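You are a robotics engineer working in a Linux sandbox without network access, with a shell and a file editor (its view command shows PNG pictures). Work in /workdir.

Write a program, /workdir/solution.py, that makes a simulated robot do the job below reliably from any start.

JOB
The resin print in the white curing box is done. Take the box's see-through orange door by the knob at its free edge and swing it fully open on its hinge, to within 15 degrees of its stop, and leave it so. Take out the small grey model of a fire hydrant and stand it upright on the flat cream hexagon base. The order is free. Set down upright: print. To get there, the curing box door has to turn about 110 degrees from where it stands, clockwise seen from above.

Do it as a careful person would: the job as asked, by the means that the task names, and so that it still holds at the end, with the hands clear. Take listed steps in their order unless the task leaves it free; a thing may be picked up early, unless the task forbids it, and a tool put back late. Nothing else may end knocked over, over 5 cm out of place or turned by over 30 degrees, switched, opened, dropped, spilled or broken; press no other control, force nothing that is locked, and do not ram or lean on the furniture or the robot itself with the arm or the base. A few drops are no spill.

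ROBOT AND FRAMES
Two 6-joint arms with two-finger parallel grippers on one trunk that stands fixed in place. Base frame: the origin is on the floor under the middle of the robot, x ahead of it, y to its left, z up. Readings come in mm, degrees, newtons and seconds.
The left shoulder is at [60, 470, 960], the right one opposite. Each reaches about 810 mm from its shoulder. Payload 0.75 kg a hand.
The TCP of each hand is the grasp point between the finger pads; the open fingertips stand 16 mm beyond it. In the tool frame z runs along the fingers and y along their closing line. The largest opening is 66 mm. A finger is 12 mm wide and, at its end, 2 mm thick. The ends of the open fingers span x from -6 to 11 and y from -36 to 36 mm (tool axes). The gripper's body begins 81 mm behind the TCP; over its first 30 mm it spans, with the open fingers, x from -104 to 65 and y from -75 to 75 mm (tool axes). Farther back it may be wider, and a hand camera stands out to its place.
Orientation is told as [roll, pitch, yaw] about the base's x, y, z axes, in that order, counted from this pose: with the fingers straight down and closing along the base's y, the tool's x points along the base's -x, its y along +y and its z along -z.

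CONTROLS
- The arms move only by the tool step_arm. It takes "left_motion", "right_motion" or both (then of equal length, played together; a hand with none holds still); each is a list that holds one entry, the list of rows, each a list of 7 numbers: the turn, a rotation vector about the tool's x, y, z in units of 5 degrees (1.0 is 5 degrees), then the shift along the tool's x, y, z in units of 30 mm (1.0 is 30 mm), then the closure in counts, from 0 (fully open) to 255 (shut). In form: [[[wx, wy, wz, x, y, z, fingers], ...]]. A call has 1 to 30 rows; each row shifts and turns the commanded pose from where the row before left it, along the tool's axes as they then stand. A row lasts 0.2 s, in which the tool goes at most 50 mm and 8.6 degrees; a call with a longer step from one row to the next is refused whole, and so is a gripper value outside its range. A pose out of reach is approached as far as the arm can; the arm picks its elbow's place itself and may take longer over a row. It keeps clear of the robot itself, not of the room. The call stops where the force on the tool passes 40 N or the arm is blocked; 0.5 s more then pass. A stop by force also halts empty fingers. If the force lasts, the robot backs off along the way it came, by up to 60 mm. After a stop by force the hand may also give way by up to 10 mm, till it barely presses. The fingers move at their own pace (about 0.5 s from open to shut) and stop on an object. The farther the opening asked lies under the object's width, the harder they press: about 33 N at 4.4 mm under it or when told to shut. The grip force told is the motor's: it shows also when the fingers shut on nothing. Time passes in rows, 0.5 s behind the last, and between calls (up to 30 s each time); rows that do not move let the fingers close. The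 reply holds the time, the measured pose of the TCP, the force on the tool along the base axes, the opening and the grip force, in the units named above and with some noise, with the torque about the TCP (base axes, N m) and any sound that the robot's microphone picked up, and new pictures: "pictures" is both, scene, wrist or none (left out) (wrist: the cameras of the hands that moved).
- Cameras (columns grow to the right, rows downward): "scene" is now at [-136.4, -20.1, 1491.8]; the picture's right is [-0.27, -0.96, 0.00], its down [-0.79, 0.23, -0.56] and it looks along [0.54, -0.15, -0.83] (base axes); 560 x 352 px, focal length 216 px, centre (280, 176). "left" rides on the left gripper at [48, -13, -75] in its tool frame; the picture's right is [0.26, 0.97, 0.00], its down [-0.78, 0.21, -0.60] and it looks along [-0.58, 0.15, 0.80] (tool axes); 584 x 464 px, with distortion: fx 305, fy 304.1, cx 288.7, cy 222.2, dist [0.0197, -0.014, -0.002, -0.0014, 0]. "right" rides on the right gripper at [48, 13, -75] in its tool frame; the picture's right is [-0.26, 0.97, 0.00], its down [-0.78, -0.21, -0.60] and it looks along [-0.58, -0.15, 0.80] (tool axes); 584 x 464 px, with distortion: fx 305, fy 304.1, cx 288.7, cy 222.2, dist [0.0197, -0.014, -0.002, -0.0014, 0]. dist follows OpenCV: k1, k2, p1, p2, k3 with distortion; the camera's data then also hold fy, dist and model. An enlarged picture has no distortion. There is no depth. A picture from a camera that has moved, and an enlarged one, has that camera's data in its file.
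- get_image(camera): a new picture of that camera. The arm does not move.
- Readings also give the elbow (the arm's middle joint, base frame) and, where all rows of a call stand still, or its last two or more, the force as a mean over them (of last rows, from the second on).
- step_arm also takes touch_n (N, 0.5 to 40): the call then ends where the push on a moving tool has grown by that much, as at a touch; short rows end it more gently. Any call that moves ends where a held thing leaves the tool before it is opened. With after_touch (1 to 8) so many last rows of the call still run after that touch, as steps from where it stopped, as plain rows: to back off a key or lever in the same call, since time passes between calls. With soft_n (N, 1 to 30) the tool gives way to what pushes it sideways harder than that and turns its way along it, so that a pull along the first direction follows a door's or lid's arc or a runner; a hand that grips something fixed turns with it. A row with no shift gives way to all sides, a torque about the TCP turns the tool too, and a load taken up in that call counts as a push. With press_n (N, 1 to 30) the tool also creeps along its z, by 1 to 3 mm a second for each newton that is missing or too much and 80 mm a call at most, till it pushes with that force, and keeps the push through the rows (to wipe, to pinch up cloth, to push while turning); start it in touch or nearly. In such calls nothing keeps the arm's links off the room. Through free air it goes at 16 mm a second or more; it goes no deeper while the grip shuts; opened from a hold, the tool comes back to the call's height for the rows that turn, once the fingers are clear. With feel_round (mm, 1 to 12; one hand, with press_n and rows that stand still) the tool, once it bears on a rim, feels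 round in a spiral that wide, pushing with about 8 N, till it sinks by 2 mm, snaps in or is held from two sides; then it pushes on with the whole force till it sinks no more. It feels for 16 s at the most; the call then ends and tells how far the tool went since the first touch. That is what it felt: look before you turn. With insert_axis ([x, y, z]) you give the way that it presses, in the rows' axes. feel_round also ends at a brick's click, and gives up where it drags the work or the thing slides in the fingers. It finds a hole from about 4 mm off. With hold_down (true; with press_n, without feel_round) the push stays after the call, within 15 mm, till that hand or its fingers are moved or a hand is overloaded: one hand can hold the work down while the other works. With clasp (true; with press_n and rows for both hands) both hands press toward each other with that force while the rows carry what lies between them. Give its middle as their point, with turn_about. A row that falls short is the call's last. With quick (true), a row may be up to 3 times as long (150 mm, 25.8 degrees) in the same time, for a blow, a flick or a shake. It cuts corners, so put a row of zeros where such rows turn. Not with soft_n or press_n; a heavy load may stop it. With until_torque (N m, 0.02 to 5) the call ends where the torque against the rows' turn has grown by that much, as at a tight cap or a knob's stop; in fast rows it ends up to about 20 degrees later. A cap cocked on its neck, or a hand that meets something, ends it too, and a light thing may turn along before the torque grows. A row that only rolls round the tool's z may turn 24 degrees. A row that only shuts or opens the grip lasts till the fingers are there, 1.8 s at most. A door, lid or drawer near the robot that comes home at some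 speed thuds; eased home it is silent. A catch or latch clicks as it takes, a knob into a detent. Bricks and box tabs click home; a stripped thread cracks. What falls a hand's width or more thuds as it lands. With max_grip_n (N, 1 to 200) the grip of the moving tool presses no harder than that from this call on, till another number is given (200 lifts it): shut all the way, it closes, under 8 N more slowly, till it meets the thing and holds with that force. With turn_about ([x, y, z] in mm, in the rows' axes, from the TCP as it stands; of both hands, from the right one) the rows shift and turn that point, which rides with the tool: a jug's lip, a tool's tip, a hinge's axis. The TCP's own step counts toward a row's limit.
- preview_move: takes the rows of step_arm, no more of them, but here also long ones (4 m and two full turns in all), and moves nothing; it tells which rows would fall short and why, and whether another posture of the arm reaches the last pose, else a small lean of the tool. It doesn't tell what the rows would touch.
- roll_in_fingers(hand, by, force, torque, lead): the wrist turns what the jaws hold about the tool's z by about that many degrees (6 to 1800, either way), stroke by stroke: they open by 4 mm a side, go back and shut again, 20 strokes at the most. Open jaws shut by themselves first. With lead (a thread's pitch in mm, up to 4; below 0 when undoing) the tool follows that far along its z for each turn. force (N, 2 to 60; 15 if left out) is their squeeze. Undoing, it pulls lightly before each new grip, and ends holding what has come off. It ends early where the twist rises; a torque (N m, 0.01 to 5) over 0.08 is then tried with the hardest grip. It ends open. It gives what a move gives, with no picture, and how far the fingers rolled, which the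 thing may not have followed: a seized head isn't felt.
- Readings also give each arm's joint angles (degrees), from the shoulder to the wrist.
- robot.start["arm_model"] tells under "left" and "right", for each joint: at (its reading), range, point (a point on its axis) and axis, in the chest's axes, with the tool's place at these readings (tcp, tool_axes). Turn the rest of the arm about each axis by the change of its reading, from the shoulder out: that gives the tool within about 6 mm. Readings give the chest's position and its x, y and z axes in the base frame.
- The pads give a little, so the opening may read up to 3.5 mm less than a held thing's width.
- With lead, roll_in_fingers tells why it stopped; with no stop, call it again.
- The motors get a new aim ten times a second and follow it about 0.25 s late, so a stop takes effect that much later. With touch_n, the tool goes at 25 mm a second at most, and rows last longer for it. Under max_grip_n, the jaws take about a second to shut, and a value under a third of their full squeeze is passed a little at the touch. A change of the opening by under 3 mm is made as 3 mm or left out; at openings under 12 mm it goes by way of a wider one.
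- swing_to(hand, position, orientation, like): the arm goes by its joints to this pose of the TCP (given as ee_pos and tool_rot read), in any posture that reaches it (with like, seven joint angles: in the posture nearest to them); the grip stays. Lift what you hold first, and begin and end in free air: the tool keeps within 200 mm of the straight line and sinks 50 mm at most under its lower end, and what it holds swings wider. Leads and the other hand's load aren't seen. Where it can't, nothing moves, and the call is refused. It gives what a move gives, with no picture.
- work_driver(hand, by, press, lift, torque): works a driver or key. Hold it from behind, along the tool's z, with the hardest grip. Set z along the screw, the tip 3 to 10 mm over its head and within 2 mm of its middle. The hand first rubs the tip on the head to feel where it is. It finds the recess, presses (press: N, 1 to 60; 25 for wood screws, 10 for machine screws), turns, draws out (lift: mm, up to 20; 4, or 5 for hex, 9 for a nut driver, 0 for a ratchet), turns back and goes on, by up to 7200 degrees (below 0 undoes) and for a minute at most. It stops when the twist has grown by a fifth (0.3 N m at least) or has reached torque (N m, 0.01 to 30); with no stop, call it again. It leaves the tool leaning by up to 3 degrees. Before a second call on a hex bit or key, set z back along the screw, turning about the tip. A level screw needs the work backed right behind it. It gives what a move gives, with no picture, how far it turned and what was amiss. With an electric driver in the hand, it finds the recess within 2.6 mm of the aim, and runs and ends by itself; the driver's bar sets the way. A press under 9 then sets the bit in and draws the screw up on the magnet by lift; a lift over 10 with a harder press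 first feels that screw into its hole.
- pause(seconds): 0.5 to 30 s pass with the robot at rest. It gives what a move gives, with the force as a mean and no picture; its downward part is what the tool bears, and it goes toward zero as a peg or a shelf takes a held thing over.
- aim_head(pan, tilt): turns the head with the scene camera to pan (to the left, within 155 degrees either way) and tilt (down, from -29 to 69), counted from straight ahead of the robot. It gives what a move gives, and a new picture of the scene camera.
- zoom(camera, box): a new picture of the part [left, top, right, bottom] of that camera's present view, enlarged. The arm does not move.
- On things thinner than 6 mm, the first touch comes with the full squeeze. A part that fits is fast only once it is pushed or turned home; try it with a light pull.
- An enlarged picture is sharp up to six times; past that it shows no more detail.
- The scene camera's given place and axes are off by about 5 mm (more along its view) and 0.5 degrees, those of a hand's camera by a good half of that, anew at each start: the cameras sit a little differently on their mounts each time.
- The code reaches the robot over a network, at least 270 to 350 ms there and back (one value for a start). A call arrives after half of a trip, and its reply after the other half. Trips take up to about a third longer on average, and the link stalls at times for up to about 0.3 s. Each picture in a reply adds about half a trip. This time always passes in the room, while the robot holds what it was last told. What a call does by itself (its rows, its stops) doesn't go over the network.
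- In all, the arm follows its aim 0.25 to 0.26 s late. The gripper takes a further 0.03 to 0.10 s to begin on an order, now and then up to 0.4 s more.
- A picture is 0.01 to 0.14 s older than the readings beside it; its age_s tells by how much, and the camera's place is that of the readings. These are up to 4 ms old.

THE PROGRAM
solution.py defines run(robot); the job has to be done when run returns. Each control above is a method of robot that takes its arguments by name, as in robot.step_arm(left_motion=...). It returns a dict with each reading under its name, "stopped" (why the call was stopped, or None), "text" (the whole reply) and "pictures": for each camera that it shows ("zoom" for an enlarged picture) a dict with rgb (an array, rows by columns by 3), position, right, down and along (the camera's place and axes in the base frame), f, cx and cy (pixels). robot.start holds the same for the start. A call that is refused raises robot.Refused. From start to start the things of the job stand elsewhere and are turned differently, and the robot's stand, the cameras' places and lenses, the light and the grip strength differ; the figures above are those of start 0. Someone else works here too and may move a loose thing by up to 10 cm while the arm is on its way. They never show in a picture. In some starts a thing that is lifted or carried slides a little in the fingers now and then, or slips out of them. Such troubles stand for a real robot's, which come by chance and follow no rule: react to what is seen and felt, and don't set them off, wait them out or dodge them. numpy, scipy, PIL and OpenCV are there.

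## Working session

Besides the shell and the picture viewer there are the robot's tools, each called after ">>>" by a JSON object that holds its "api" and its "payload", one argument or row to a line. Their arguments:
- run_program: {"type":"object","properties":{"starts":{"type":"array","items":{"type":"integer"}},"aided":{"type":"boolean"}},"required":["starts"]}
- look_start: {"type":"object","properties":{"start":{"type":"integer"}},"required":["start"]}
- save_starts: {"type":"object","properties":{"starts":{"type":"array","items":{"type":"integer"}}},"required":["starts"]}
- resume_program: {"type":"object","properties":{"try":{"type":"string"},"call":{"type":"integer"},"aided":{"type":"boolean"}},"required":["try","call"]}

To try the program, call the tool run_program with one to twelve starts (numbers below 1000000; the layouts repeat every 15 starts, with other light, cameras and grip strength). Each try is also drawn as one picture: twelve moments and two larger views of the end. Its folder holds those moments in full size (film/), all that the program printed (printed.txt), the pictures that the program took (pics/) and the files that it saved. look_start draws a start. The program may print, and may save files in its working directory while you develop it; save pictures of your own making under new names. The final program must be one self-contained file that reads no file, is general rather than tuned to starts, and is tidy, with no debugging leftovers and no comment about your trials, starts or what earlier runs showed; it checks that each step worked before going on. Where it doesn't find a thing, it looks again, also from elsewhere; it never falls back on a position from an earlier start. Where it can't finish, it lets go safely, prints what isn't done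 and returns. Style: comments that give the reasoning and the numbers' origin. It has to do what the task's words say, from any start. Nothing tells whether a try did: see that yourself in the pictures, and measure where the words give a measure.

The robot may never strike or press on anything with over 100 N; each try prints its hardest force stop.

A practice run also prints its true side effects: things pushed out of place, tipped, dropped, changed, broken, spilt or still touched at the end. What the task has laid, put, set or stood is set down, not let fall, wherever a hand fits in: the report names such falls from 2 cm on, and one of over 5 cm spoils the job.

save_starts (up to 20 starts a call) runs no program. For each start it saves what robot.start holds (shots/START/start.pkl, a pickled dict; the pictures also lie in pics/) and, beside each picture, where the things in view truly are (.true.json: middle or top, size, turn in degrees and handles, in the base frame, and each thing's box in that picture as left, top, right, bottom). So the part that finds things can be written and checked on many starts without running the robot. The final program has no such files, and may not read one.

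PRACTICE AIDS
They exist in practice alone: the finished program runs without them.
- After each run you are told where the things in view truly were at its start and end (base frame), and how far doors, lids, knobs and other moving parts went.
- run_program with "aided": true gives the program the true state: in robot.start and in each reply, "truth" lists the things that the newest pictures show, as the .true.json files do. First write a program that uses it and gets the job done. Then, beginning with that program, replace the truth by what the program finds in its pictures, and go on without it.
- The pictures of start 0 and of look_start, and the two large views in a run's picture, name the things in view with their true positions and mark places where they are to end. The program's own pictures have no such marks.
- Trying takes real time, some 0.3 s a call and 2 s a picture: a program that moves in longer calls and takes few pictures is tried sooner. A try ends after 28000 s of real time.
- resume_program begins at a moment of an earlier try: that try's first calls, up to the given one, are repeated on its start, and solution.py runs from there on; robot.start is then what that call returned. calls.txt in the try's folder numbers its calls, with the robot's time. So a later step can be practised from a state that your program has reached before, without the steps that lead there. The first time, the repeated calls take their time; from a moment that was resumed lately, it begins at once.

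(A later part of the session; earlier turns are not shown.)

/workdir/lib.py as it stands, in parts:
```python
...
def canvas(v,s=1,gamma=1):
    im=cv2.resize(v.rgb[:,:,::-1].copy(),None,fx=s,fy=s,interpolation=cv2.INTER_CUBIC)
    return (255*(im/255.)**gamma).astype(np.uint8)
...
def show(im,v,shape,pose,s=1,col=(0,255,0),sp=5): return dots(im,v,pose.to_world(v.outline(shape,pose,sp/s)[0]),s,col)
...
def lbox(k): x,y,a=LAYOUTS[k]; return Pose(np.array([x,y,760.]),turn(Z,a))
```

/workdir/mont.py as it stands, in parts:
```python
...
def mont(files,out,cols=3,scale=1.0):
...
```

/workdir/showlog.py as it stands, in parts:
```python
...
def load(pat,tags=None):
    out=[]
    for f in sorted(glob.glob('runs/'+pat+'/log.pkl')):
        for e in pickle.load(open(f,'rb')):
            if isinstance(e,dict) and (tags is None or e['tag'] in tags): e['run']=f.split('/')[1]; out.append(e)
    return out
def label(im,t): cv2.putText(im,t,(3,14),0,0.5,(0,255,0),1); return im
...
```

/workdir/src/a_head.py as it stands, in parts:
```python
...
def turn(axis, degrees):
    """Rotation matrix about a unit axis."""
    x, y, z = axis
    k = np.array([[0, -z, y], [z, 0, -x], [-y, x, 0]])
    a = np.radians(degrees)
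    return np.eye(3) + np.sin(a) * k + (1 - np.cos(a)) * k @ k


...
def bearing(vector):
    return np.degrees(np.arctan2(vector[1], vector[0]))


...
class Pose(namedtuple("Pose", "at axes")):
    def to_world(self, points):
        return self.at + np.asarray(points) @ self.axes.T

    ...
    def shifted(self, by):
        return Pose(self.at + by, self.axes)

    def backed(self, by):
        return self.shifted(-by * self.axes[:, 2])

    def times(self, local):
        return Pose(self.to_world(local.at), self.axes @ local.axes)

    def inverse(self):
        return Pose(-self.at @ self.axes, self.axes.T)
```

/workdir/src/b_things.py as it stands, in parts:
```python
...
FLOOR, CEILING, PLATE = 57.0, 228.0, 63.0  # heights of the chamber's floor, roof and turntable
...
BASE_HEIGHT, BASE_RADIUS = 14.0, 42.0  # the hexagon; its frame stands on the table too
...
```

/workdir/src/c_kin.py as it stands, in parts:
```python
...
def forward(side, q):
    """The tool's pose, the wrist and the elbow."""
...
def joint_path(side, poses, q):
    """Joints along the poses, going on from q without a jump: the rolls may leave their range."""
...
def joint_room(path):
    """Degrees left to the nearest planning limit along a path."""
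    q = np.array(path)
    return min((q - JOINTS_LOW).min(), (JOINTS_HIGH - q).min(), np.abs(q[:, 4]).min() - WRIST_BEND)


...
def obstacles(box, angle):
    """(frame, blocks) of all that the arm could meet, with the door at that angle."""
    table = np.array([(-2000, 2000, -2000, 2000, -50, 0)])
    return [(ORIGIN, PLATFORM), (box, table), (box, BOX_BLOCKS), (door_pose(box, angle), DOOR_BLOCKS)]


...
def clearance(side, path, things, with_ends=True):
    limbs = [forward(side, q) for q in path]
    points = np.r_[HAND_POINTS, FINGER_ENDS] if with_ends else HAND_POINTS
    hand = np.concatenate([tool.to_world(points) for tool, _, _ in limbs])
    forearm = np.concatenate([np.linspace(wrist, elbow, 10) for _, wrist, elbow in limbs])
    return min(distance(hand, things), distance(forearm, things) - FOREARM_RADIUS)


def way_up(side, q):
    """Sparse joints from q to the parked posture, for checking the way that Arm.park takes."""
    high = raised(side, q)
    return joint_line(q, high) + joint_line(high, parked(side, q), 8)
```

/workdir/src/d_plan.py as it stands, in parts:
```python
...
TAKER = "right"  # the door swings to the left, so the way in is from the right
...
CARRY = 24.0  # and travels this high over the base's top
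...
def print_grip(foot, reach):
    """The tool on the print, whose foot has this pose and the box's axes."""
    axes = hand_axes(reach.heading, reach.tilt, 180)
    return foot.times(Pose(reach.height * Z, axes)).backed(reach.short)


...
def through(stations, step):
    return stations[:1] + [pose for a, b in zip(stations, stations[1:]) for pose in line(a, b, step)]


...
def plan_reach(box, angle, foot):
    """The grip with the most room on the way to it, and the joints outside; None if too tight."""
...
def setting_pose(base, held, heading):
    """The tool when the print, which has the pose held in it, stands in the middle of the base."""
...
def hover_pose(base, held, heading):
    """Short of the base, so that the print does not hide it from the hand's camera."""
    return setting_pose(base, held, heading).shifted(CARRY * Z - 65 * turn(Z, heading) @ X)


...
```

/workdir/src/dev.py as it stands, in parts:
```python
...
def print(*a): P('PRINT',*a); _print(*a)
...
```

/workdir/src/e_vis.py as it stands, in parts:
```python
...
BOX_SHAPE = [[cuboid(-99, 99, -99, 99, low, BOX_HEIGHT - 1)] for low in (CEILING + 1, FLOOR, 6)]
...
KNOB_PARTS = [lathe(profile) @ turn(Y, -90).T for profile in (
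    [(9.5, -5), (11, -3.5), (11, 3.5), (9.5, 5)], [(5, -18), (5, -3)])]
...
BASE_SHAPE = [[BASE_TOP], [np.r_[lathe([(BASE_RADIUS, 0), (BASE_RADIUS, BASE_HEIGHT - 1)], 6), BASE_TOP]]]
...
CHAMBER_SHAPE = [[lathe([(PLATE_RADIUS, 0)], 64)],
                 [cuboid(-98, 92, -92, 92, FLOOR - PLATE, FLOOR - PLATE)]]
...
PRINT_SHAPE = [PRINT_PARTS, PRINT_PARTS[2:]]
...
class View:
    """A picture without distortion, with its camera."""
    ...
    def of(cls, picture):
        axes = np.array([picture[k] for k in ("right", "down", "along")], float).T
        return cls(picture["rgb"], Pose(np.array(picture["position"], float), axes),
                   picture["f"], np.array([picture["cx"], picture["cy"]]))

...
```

```bash
cd /workdir; cat runs/012_start6/dev.txt | cut -c1-170
```

```text
  l #1 t=3.8 [ 324.9  468.5 1075. ] err [ 0.2 -1.8 -0.4] [0.5 0.  0. ] F [11  1  8] q [ -1 -26 114   1  80  25] op 66.0
  r #2 t=7.7 [ 254.9 -471.2 1072.3] err [-0.2 -1.   0.4] [ 0.6  0.  -0. ] F [11  2  7] q [ -1 -26 113   0 100  37] op 66.0
[0] find_box [0.82, 0.82, 0.82] [564.2 -96.9 763. ] moved [ -5.8 -16.9   3. ] up [0. 0.]
[1] refind_box [0.81, 0.5] [563.7 -96.9 763.5] moved [-0.6  0.1  0.6] [0.  0.  0.2]
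[1] find_door [0.46, 0.45, 0.44] -2.31825357858785
plan_swing Swing(side='right', tilt=40, twist=15, goal=52, joints=array([ 53.8,   1.1, 126.5, -76. ,  31.1, 120.4])) 0.3
  r #7 t=20.0 [ 388.8 -186.2  949.8] err [-2.   1.5 -2.2] [0.2 0.7 0.3] F [1 1 4] q [ 54   1 127 -75  31 120] op 66.0
[2] find_knob [0.64, 0.36, 0.34] [ 443.1 -169.6  887.8] moved [ -0.9   4.8 -20.8] [0. 0. 0.]
  r #9 t=22.7 [ 421.6 -172.3  900.5] err [-2.5  2.1 -2.8] [-0.2  0.5  0.5] F [-8 -8  4] q [ 51  13 123 -91  27 135] op 66.0
[3] find_knob [0.6, 0.33, 0.25] [ 438.8 -176.1  892.7] moved [-4.3 -6.4  5. ] [0. 0. 0.]
  r #11 t=24.8 [ 437.7 -172.6  889.8] err [-1.1  3.5 -2.9] [0.3 0.3 0.2] F [-8 -7  4] q [ 49  16 121 -96  26 139] op 66.0
[4] find_knob [0.99, 0.33, 0.33] [ 431.3 -175.7  895.9] moved [-7.5  0.4  3.1] [0. 0. 0.]
  r #13 t=26.9 [ 430.5 -176.1  888.2] err [-0.8 -0.4 -7.7] [-0.5  0.9  0. ] F [11  9 -8] q [ 49  15 122 -94  27 138] op 66.0
[5] find_knob [0.92, 0.34, 0.32] [ 431.4 -175.5  896.2] moved [0.1 0.2 0.3] [0. 0. 0.]
  r #15 t=28.8 [ 430.1 -176.1  892.5] err [-1.3 -0.6 -3.7] [-0.3  0.4  0. ] F [ 9  8 -8] q [ 50  14 122 -94  27 138] op 66.0
  r #17 t=32.8 [ 375.4 -156.5  893.1] err [ 0.7  3.8 -0.7] [0.1 0.2 0.4] F [ 0 -6  0] q [ 64  17 117 -72  49 139] op 17.7
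  r #18 t=35.0 [ 331.2 -124.9  892.4] err [ 3.1  1.4 -0.7] [-0.1 -0.1  0.6] F [ 3 -9  1] q [ 73  26 102 -56  70 143] op 17.4
  r #19 t=37.4 [300.6 -81.4 892. ] err [ 5.   0.1 -0.4] [-0.3  0.   0.8] F [  3 -15   0] q [ 76  40  78 -45  91 146] op 17.4
  r #21 t=41.4 [250.3 -47.  934.5] err [-2.5 -1.1 -0.4] [ 0.   0.2 -0.1] F [ -2 -22   0] q [ 82  41  66 -42 103 144] op 65.7
  r #23 t=49.5 [ 241.1 -600.5 1123.7] err [-0.9  0.4 -0.4] [0.2 0.6 0.6] F [11  0  6] q [  0 -26 114 -42 103 143] op 65.7
[6] refind_box [0.88, 0.29] [566.3 -96.9 760.5] moved [ 2.7 -0.  -3. ] [0. 0. 0.]
[6] find_door [0.6, 0.6, 0.57] 56.00582195444719
plan_swing Swing(side='left', tilt=30, twist=30, goal=106.0, joints=array([-81.4,  21.4, 109.2, -79.1, -37. ,  89.5])) 0.4
  l #27 t=62.6 [257.9 -34.2 930.9] err [ 2.5  1.  -5. ] [ 0.5 -0.3  0.2] F [-1 -3  6] q [-81  22 109 -78 -37  89] op 66.0
[7] find_knob [0.47, 0.44, 0.33] None
[8] find_knob [0.56, 0.38, 0.33] [302.9 -73.2 910.3] moved [-0.6  2.9  4.7] [0. 0. 0.]
  l #30 t=65.7 [285.9 -57.9 917.8] err [ 0.2  0.7 -3.3] [ 0.4 -0.  -0.2] F [-4 15  3] q [-78  28 103 -77 -34  90] op 66.0
[9] find_knob [0.42, 0.4, 0.3] None
[10] find_knob [0.89, 0.39, 0.38] [315.  -86.  907.6] moved [ 12.2 -12.8  -2.7] [0. 0. 0.]
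  l #33 t=68.8 [315.9 -84.2 904.4] err [ 0.9  1.8 -3.2] [0.2 0.1 0.1] F [-6 17  4] q [-75  34  94 -78 -31  93] op 66.0
[11] find_knob [0.89, 0.42, 0.37] [314.  -87.7 907.6] moved [-1.  -1.7  0.1] [0. 0. 0.]
  l #35 t=70.7 [317.3 -86.5 907.1] err [ 3.3  1.2 -0.5] [-0.2  0.2  0.5] F [-3 17  3] q [-75  34  93 -79 -32  93] op 66.0
[12] find_knob [0.88, 0.4, 0.28] [316.  -90.8 907.8] moved [ 1.9 -3.1  0.1] [0. 0. 0.]
  l #37 t=72.6 [318.1 -90.3 906.6] err [ 2.1  0.5 -1.2] [-0.1  0.   0.2] F [-4  7  3] q [-75  35  92 -79 -31  94] op 66.0
  l #39 t=76.7 [297.  -46.7 908. ] err [-4.7 -4.6  2. ] [-0.6  0.1 -0.4] F [  1 -13  -4] q [-69  25 111 -28 -22  54] op 18.6
  l #40 t=79.0 [288.5  -0.4 908.4] err [-7.3 -5.4  0.4] [-0.6  0.7 -0.8] F [  0 -13  -3] q [-58  19 121  33 -28  10] op 18.6
  l #41 t=81.3 [292.9  44.5 908.9] err [-9.2 -5.   0.5] [ 0.1  0.5 -1.4] F [-18  12   5] q [-46  18 122  73 -43 -10] op 18.6
  l #43 t=85.0 [301.4 109.5 934.8] err [-1.  -0.9 -5.1] [ 0.2  0.6 -0.1] F [  9 -10  -7] q [-36   9 130  82 -48 -13] op 66.0
  l #44 t=90.5 [ 413.5  321.2 1292.8] err [ 1.  -1.9 -4.5] [ 0.4  0.5 -0.3] F [12 -1  7] q [  0 -26 114  82 -48 -13] op 66.0
[13] refind_box [0.89, 0.52] [565.9 -96.9 760.6] moved [-0.4 -0.1  0. ] [0. 0. 0.]
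[13] find_door [0.7, 0.68, 0.63] 96.83005997641484
plan_swing Swing(side='left', tilt=30, twist=-15, goal=106.0, joints=array([-33.6,  14. , 118. , -77.8,  58.6, 106.8])) 0.6
  l #47 t=101.4 [311.8 105.6 942.6] err [ 5.  -0.8  3.2] [-0.4 -0.7  0. ] F [ 3 -2  5] q [-33  14 117 -78  59 107] op 66.0
[14] find_knob [0.97, 0.36, 0.28] [296.   41.6 908.8] moved [ 6.  -5.8  3.2] [0. 0. 0.]
  l #49 t=104.1 [307.5  63.8 921.8] err [5.5 1.2 0.9] [-0.4 -0.8  0.5] F [-10  10   4] q [-39  20 113 -82  54 108] op 66.0
[15] find_knob [0.97, 0.31, 0.3] [294.9  41.4 908.3] moved [-1.1 -0.1 -0.4] [0. 0. 0.]
  l #51 t=106.4 [297.2  41.1 908.2] err [ 2.3 -0.3 -0.1] [-0.2 -0.5  0.3] F [-9 11  3] q [-43  23 112 -85  51 109] op 66.0
[16] find_knob [0.96, 0.35, 0.3] [294.8  42.4 908.3] moved [-0.1  1.  -0.1] [0. 0. 0.]
  l #54 t=110.9 [302.9  66.1 908.9] err [-0.9  0.2 -0.1] [ 0.  -0.4 -0.8] F [-17  12   4] q [-38  25 107 -75  62 108] op 18.3
  l #56 t=114.9 [332.2 125.2 941. ] err [-0.6  3.  -1.5] [0.8 0.1 0. ] F [ 3 -2 -8] q [-29  19 108 -67  70 105] op 66.0
  l #57 t=120.2 [ 350.   297.6 1197.9] err [-2.   0.6 -2.9] [ 0.   0.3 -0.2] F [13 -2  6] q [  0 -27 114 -67  70 106] op 66.0
[17] refind_box [0.78, 0.51] [566.6 -97.  760.6] moved [ 0.7 -0.   0.1] [0.  0.  0.1]
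[17] find_door [0.71, 0.7, 0.52] 105.8407577122104
[18] find_base [0.94, 0.93] [ 505.2 -343.8  758.2] moved [ -64.8 -263.8   -2.4] up [0. 0.]
[19] find_base [0.75, 0.75] [ 504.2 -343.7  759.2] moved [-1.   0.1  1. ] up [0. 0.]
plan_peek [ 71.1  14.1 107.4 -73.1  61.  -67.5] 0.2
  r #64 t=143.9 [ 363.3 -105.4  985.3] err [ 1.8  0.  -0.3] [ 0.2  0.1 -0. ] F [ -3 -11   2] q [ 71  14 107 -73  61 -67] op 65.7
[20] find_chamber [0.92, 0.64, 0.44] [555.9 -80.3 755.5] moved [-10.7  16.7  -5.2] [2.9 1.5 1.9]
[20] find_print [0.83, 0.83, 0.83] [507.5 -84.1 820.2] moved [-50.2  -0.7   1.9] [ 0.1 -0.3  0. ]
plan_reach (Reach(heading=0, tilt=36, height=38, short=0), array([ 63.1,  29.1, 103.4, -76.1,  44.9, -60.1])) 0.2
  r #66 t=147.6 [410.4 -85.8 868.6] err [ 1.5  0.  -1.3] [ 0.  -0.2 -0.1] F [ -8 -12   4] q [ 63  29 103 -76  45 -60] op 65.7
[21] find_chamber [0.74, 0.74, 0.56] [557.6 -88.5 753.7] moved [ 1.7 -8.2 -1.7] [ 0.3  0.3 -0.4]
[21] find_print [0.55, 0.31, 0.24] [509.4 -92.3 819.2] moved [-0.1  0.   0.5] [-0.1 -0.7  0. ]
  r #68 t=150.8 [456.5 -92.5 869. ] err [0.6 0.2 1. ] [-0.2 -0.2 -0. ] F [ -9 -12   4] q [ 57  32  98 -76  41 -66] op 65.7
[22] find_chamber [0.66, 0.66, 0.57] [559.1 -87.7 756.8] moved [1.4 0.7 3.1] [ 0.1 -0.8  0. ]
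[22] find_print [0.22, 0.2, 0.16] None
PRINT Print: the print is no longer where it was; backing out.
  r #71 t=155.4 [410.9 -93.9 869.1] err [-0.2 -0.7 -1. ] [-0.2  0.2  0.2] F [ 8 13 -8] q [ 62  28 105 -77  44 -59] op 65.7
plan_peek [ 70.3  10.9 111.8 -74.4  56.9 -64.1] 0.1
  r #72 t=158.0 [ 357.4 -114.7  986.1] err [-1.2  0.2  1.6] [-0.   0.1 -0.1] F [ 7 13 -4] q [ 70  11 112 -74  57 -65] op 65.7
[23] find_chamber [0.81, 0.56, 0.48] [554.7 -81.  756.2] moved [-4.4  6.8 -0.6] [-0.4  0.6  0.4]
[23] find_print [0.78, 0.78, 0.78] [576.2 -87.2 819.1] moved [19.7 -3.   0. ] [-0.  -0.2  0. ]
plan_reach (Reach(heading=-5, tilt=30, height=38, short=0), array([ 65. ,  31.4, 102.9, -79.8,  52.7, -52.5])) 0.2
  r #74 t=162.1 [408.7 -93.  869.9] err [ 0.6  0.  -1. ] [ 0.1 -0.   0.2] F [ -8 -12   4] q [ 65  31 103 -80  52 -52] op 65.7
[24] find_chamber [0.77, 0.77, 0.51] [557.5 -89.9 754.2] moved [ 2.8 -8.9 -2. ] [-0.3 -0.2 -0.4]
[24] find_print [0.24, 0.11, 0.09] None
  r #76 t=165.3 [ 446.9 -100.7  867.8] err [-1.8 -1.1  0.3] [ 0.5  0.3 -0.1] F [ -9 -12   4] q [ 60  33 100 -81  49 -55] op 65.7
[25] find_chamber [0.7, 0.63, 0.5] [558.8 -89.3 755.5] moved [1.3 0.6 1.4] [ 0.4 -0.2 -0.7]
[25] find_print [0.4, 0.28, 0.28] None
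  r #78 t=168.6 [488.1 -97.6 868.6] err [0.4 0.5 1. ] [ 0.1 -0.3  0. ] F [ -9 -10   6] q [ 56  37  93 -81  48 -59] op 65.7
[26] find_chamber [0.62, 0.62, 0.62] [559.6 -88.5 757.3] moved [0.8 0.8 1.8] [ 0.1 -0.3  0.6]
[26] find_print [0.81, 0.3, 0.27] [580.5 -95.1 820.2] moved [ 0.2  0.  -0.3] [-0.1  0.1 -0. ]
  r #80 t=171.7 [527.5 -96.7 869.8] err [1.  0.8 1.7] [-0.4 -0.5  0.1] F [-11 -12   4] q [ 52  40  86 -81  45 -64] op 65.7
[27] find_chamber [0.55, 0.55, 0.55] [559.7 -88.2 759.5] moved [0.1 0.3 2.2] [0.4 0.5 0.1]
[27] find_print [0.73, 0.27, 0.25] [581.2 -94.9 822. ] moved [-0.1  0.3 -0.1] [-0.4 -0.2  0. ]
  r #82 t=174.4 [552.7 -95.2 870.5] err [0.2 0.6 0.7] [-0.3 -0.  -0.1] F [-13 -13   4] q [ 50  43  80 -77  43 -70] op 65.7
[28] find_chamber [0.52, 0.33, 0.28] [560.5 -88.1 760.4] moved [0.8 0.1 0.9] [-0.2  0.3  0.1]
[28] find_print [0.66, 0.38, 0.28] [582.1 -94.4 822.3] moved [-0.1  0.1 -0.6] [-0.  -0.7  0. ]
  r #84 t=177.4 [583.4 -96.3 859.4] err [ 0.1  0.3 -0.8] [ 0.2 -0.1  0.3] F [-14 -13   3] q [ 47  47  74 -76  41 -74] op 65.7
[29] find_chamber [0.43, 0.39, 0.31] [561.4 -88.7 761.2] moved [ 0.9 -0.7  0.9] [-0.3  0.1 -0.3]
[29] find_print [0.65, 0.45, 0.23] [584.  -94.7 821.7] moved [ 0.8  0.2 -1.4] [ 0.3 -0.7  0. ]
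  r #86 t=179.6 [585.7 -96.8 859. ] err [ 0.5 -0.1 -0.7] [0.1 0.2 0.2] F [-13 -14   4] q [ 47  48  73 -74  41 -76] op 65.7
[30] find_chamber [0.44, 0.41, 0.33] [561.8 -88.8 761.4] moved [ 0.4 -0.   0.1] [-0. -0.  0.]
[30] find_print [0.71, 0.38, 0.21] [584.2 -94.7 822. ] moved [-0.2 -0.   0.1] [ 0.3 -0.7 -0. ]
[31] find_held [0.75, 0.63, 0.62] [583.7 -94.1 823.6] moved [-0.5  0.5  1.6] [ 0.2 -1.4  0.3]
  r #90 t=184.9 [587.5 -97.1 865.7] err [0.6 0.9 2.1] [ 0.3 -0.3  0.1] F [11 13 -9] q [ 47  47  72 -74  42 -76] op 25.2
  r #91 t=186.1 [587.1 -99.1 865.5] err [ 0.2 -1.1  1.9] [ 0.  -0.1 -0.4] F [-1 -3  0] q [ 47  47  72 -74  42 -76] op 25.2
  r #92 t=191.8 [ 414.9 -102.5  872.2] err [-0.6 -2.5 -1.9] [-0.2  0.3 -0.1] F [ 8 13 -8] q [ 64  31 104 -79  52 -53] op 25.2
[32] find_held [0.66, 0.46, 0.43] [412.2 -98.8 836.2] moved [ 0.6  0.2 -0. ] [ 0.4 -0.8 -0. ]
plan_carry 0 0.2
  r #95 t=201.5 [ 445.8 -339.1  822.9] err [-0.  -1.2 -0.9] [0.2 0.4 0.1] F [-7 -5  7] q [  30   20  140 -138   37  -17] op 25.2
[33] find_held [0.64, 0.48, 0.47] [ 440.5 -337.6  785.9] moved [ 0.2  0.1 -1.1] [-0.   1.2  3.3]
[34] find_base [0.56, 0.55, 0.55] [ 491.8 -347.3  755.9] moved [-13.8 -10.7   7.2] up [ 2.4 -2. ]
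  r #98 t=205.7 [ 499.1 -350.4  819.7] err [ 0.1  0.3 -0.5] [-0.  -0.1  0.2] F [-12  -2   6] q [  22   23  131 -144   28  -17] op 25.2
[35] find_held [0.61, 0.52, 0.47] [ 492.2 -347.3  783.2] moved [-0.4  0.3  0.3] [ 0.7 -0.6  1.7]
[36] find_base [] None
  r #101 t=208.6 [ 499.6 -351.1  813. ] err [ 0.2 -0.4  0.2] [0.  0.1 0.1] F [-10  -3   8] q [  22   24  130 -146   29  -17] op 25.2
[37] find_held [0.75, 0.5, 0.49] [ 493.1 -348.3  776.9] moved [ 0.5 -0.1  0.4] [-0.1 -1.   0.2]
[38] find_base [] None
  r #104 t=212.1 [ 502.  -351.1  807.1] err [ 3.2 -0.4  3. ] [ 0.  -0.5 -0.1] F [-9 -5 11] q [  22   26  130 -147   31  -15] op 25.2
  r #107 t=216.9 [ 454.2 -351.2  837.3] err [ 0.   0.1 -4.5] [-0.3  0.5  0.6] F [ 10   4 -11] q [  26   15  140 -140   30  -19] op 66.0
[40] find_base [0.68, 0.68, 0.68] [ 492.6 -346.   755.4] moved [ 0.8  1.3 -0.5] up [-0.9 -3.4]
[40] find_print [0.87, 0.36, 0.3] [ 494.8 -347.4  768.8] moved [ 2.5 -0.5 -0.6] [-1.1  2.7  0. ]
  r #109 t=223.2 [ 453.  -534.1 1351.6] err [ 4.3  0.2 -3.8] [0.5 0.5 0.2] F [12 -1  6] q [   0  -26  113 -140   30  -19] op 66.0
[41] refind_box [0.79, 0.49] [566.4 -96.9 760.8] moved [-0.2  0.   0.1] [0. 0. 0.]
[41] find_door [0.71, 0.71, 0.51] 105.93229263342292
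PRINT 105.93229263342292 True
```

View /workdir/runs/012_start6/film.png

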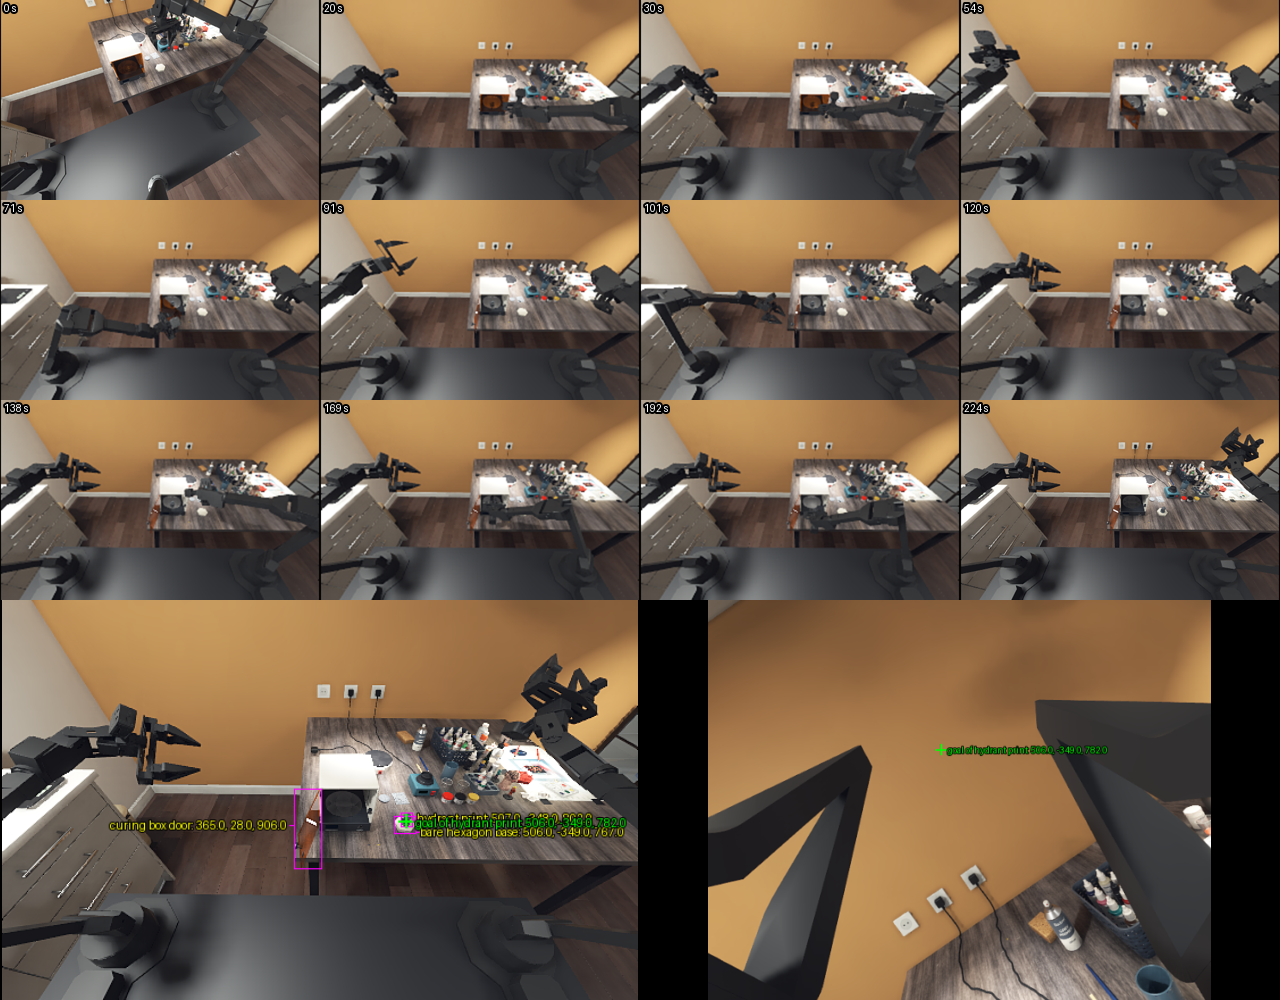

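```bash
cd /workdir; cat > sl.py <<'E'
from lib import *
# usage: sl.py run idx,idx,.. cols scale
SH=dict(find_chamber=lambda p:(CHAMBER_SHAPE,Pose(p.to_world(PLATE*Z),p.axes)),find_print=lambda p:(PRINT_SHAPE,p),find_held=lambda p:(PRINT_SHAPE,p),find_base=lambda p:(BASE_SHAPE,p),find_knob=lambda p:([KNOB_PARTS],p),find_box=lambda p:(BOX_SHAPE,p),refind_box=lambda p:(BOX_SHAPE,p),find_lying=lambda p:(PRINT_SHAPE,p))
ims=[]; s=float(sys.argv[3])
for spec in sys.argv[1].split():
  run,idx=spec.split(':'); L=load(run)
  for i in map(int,idx.split(',')):
    e=L[i]; v=View.of(e['pic']); im=canvas(v,s,0.8)
    for name,a,r,q in e['calls']:
        if isinstance(r,tuple) and name in SH: show(im,v,*SH[name](Pose(*r[1:])),s,(0,255,0) if 'print' in name or 'held' in name else (255,200,0),7)
    ims.append(label(im,f"{run[-9:]} {i} "+' '.join(f"{c[0][5:]}{c[3][:1]}" for c in e['calls'])))
mont(ims,'tmp/m.png',int(sys.argv[2]),1)
E
python sl.py '012_start6:2,7,9,20,23,25,30,31,34,36,39,40' 4 0.8
```

```text
(no output)
```

View /workdir/tmp/m.png

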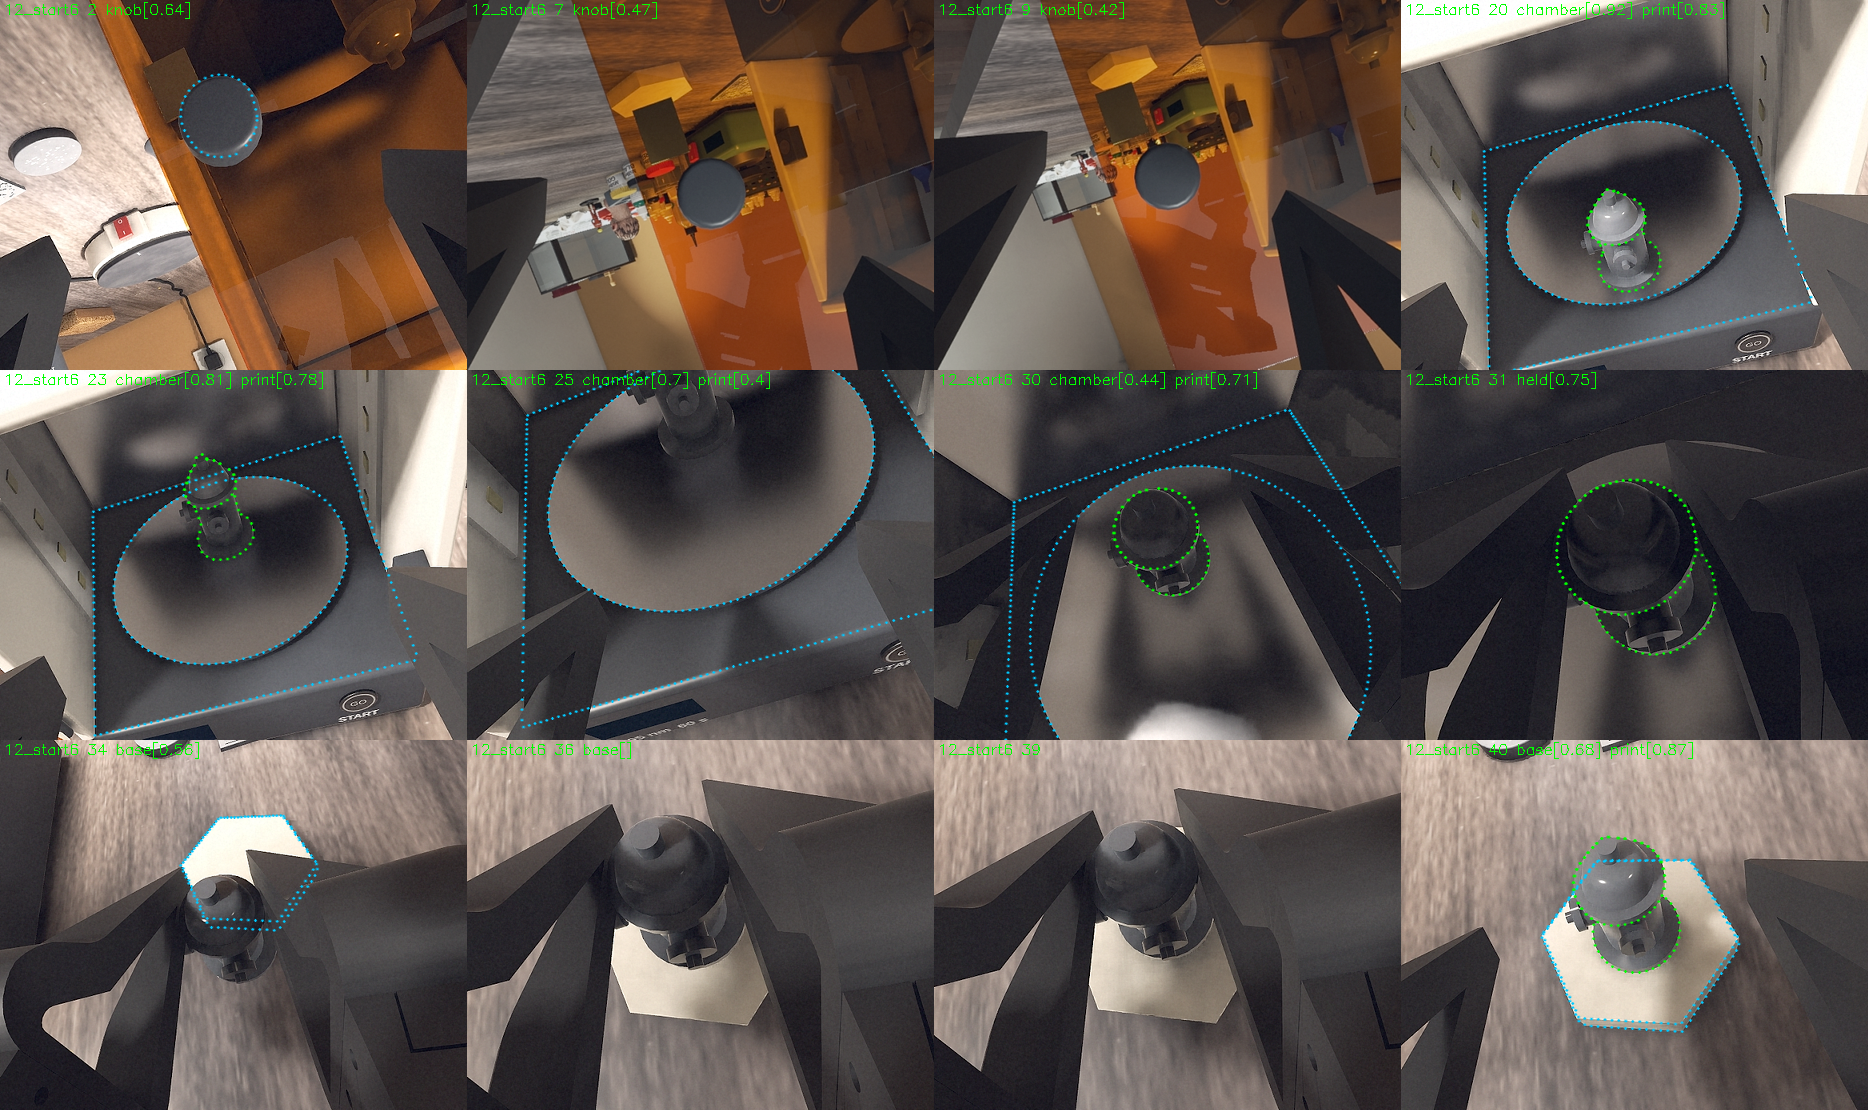

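```bash
cd /workdir; cat > t4.py <<'E'
from lib import *
box=lbox(2); foot=Pose(box.to_world([-50,0,PLATE]),box.axes)
reach,q=plan_reach(box,104,foot); held=print_grip(foot,reach).inverse().times(foot); base=Pose(np.array([512,-172,760.]),np.eye(3))
things, start = obstacles(box, 104), forward(TAKER, q)[0]
sink = (base.at[2] + BASE_HEIGHT + CARRY - start.to_world(held.at)[2]) * Z
for heading, wide in itertools.product(range(-10, 71, 20), (0, 50)):
        hover, end = hover_pose(base, held, heading), setting_pose(base, held, heading)
        away = -wide * box.axes[:, 0]
        low = Pose(start.at + sink + away, turn(Z, bearing(start.axes[:, 2]) - heading) @ hover.axes)
        way = joint_path(TAKER, through([start, low, hover.shifted(away), hover], 20)[1:], q)
        rest = joint_path(TAKER, through([hover, end.shifted(CARRY * Z), end, end.backed(60)], 40), way[-1])
        upright = things[:1] + things[2:]
        print(heading,wide,np.array([joint_room(way),joint_room(rest),clearance(TAKER,way,upright),clearance(TAKER,rest,upright),clearance(TAKER,way_up(TAKER,rest[-1]),upright),clearance(TAKER,way,things[:1])]),np.round(rest[-1]))
E
python t4.py
```

```text
-10 0 [16.1 24.2  6.2  0.   0.  79.4] [ 54.  32. 105. -79.  48. -56.]
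-10 50 [19.  24.2 25.5  0.   0.  29.4] [ 54.  32. 105. -79.  48. -56.]
10 0 [16.1 21.5 17.6 15.1  0.  79.4] [  47.   25.  119. -110.   31.  -43.]
10 50 [19.  21.5 29.4 15.1  0.  29.4] [  47.   25.  119. -110.   31.  -43.]
30 0 [-3.8 -3.8 13.9 29.1 22.2 79.4] [  36.   22.  125. -167.   21.   -8.]
30 50 [-3.8 -3.8 29.4 29.1 22.2 29.4] [  36.   22.  125. -167.   21.   -8.]
50 0 [-65.8 -70.9   7.5  34.   48.8  79.4] [  23.   24.  122. -234.   26.   35.]
50 50 [-65.8 -70.9  29.4  34.   48.8  29.4] [  23.   24.  122. -234.   26.   35.]
70 0 [-106.  -107.6    0.    41.4   70.1   79.4] [  15.   29.  110. -273.   42.   53.]
70 50 [-106.  -107.6   29.4   41.4   70.1   29.4] [  15.   29.  110. -273.   42.   53.]
```

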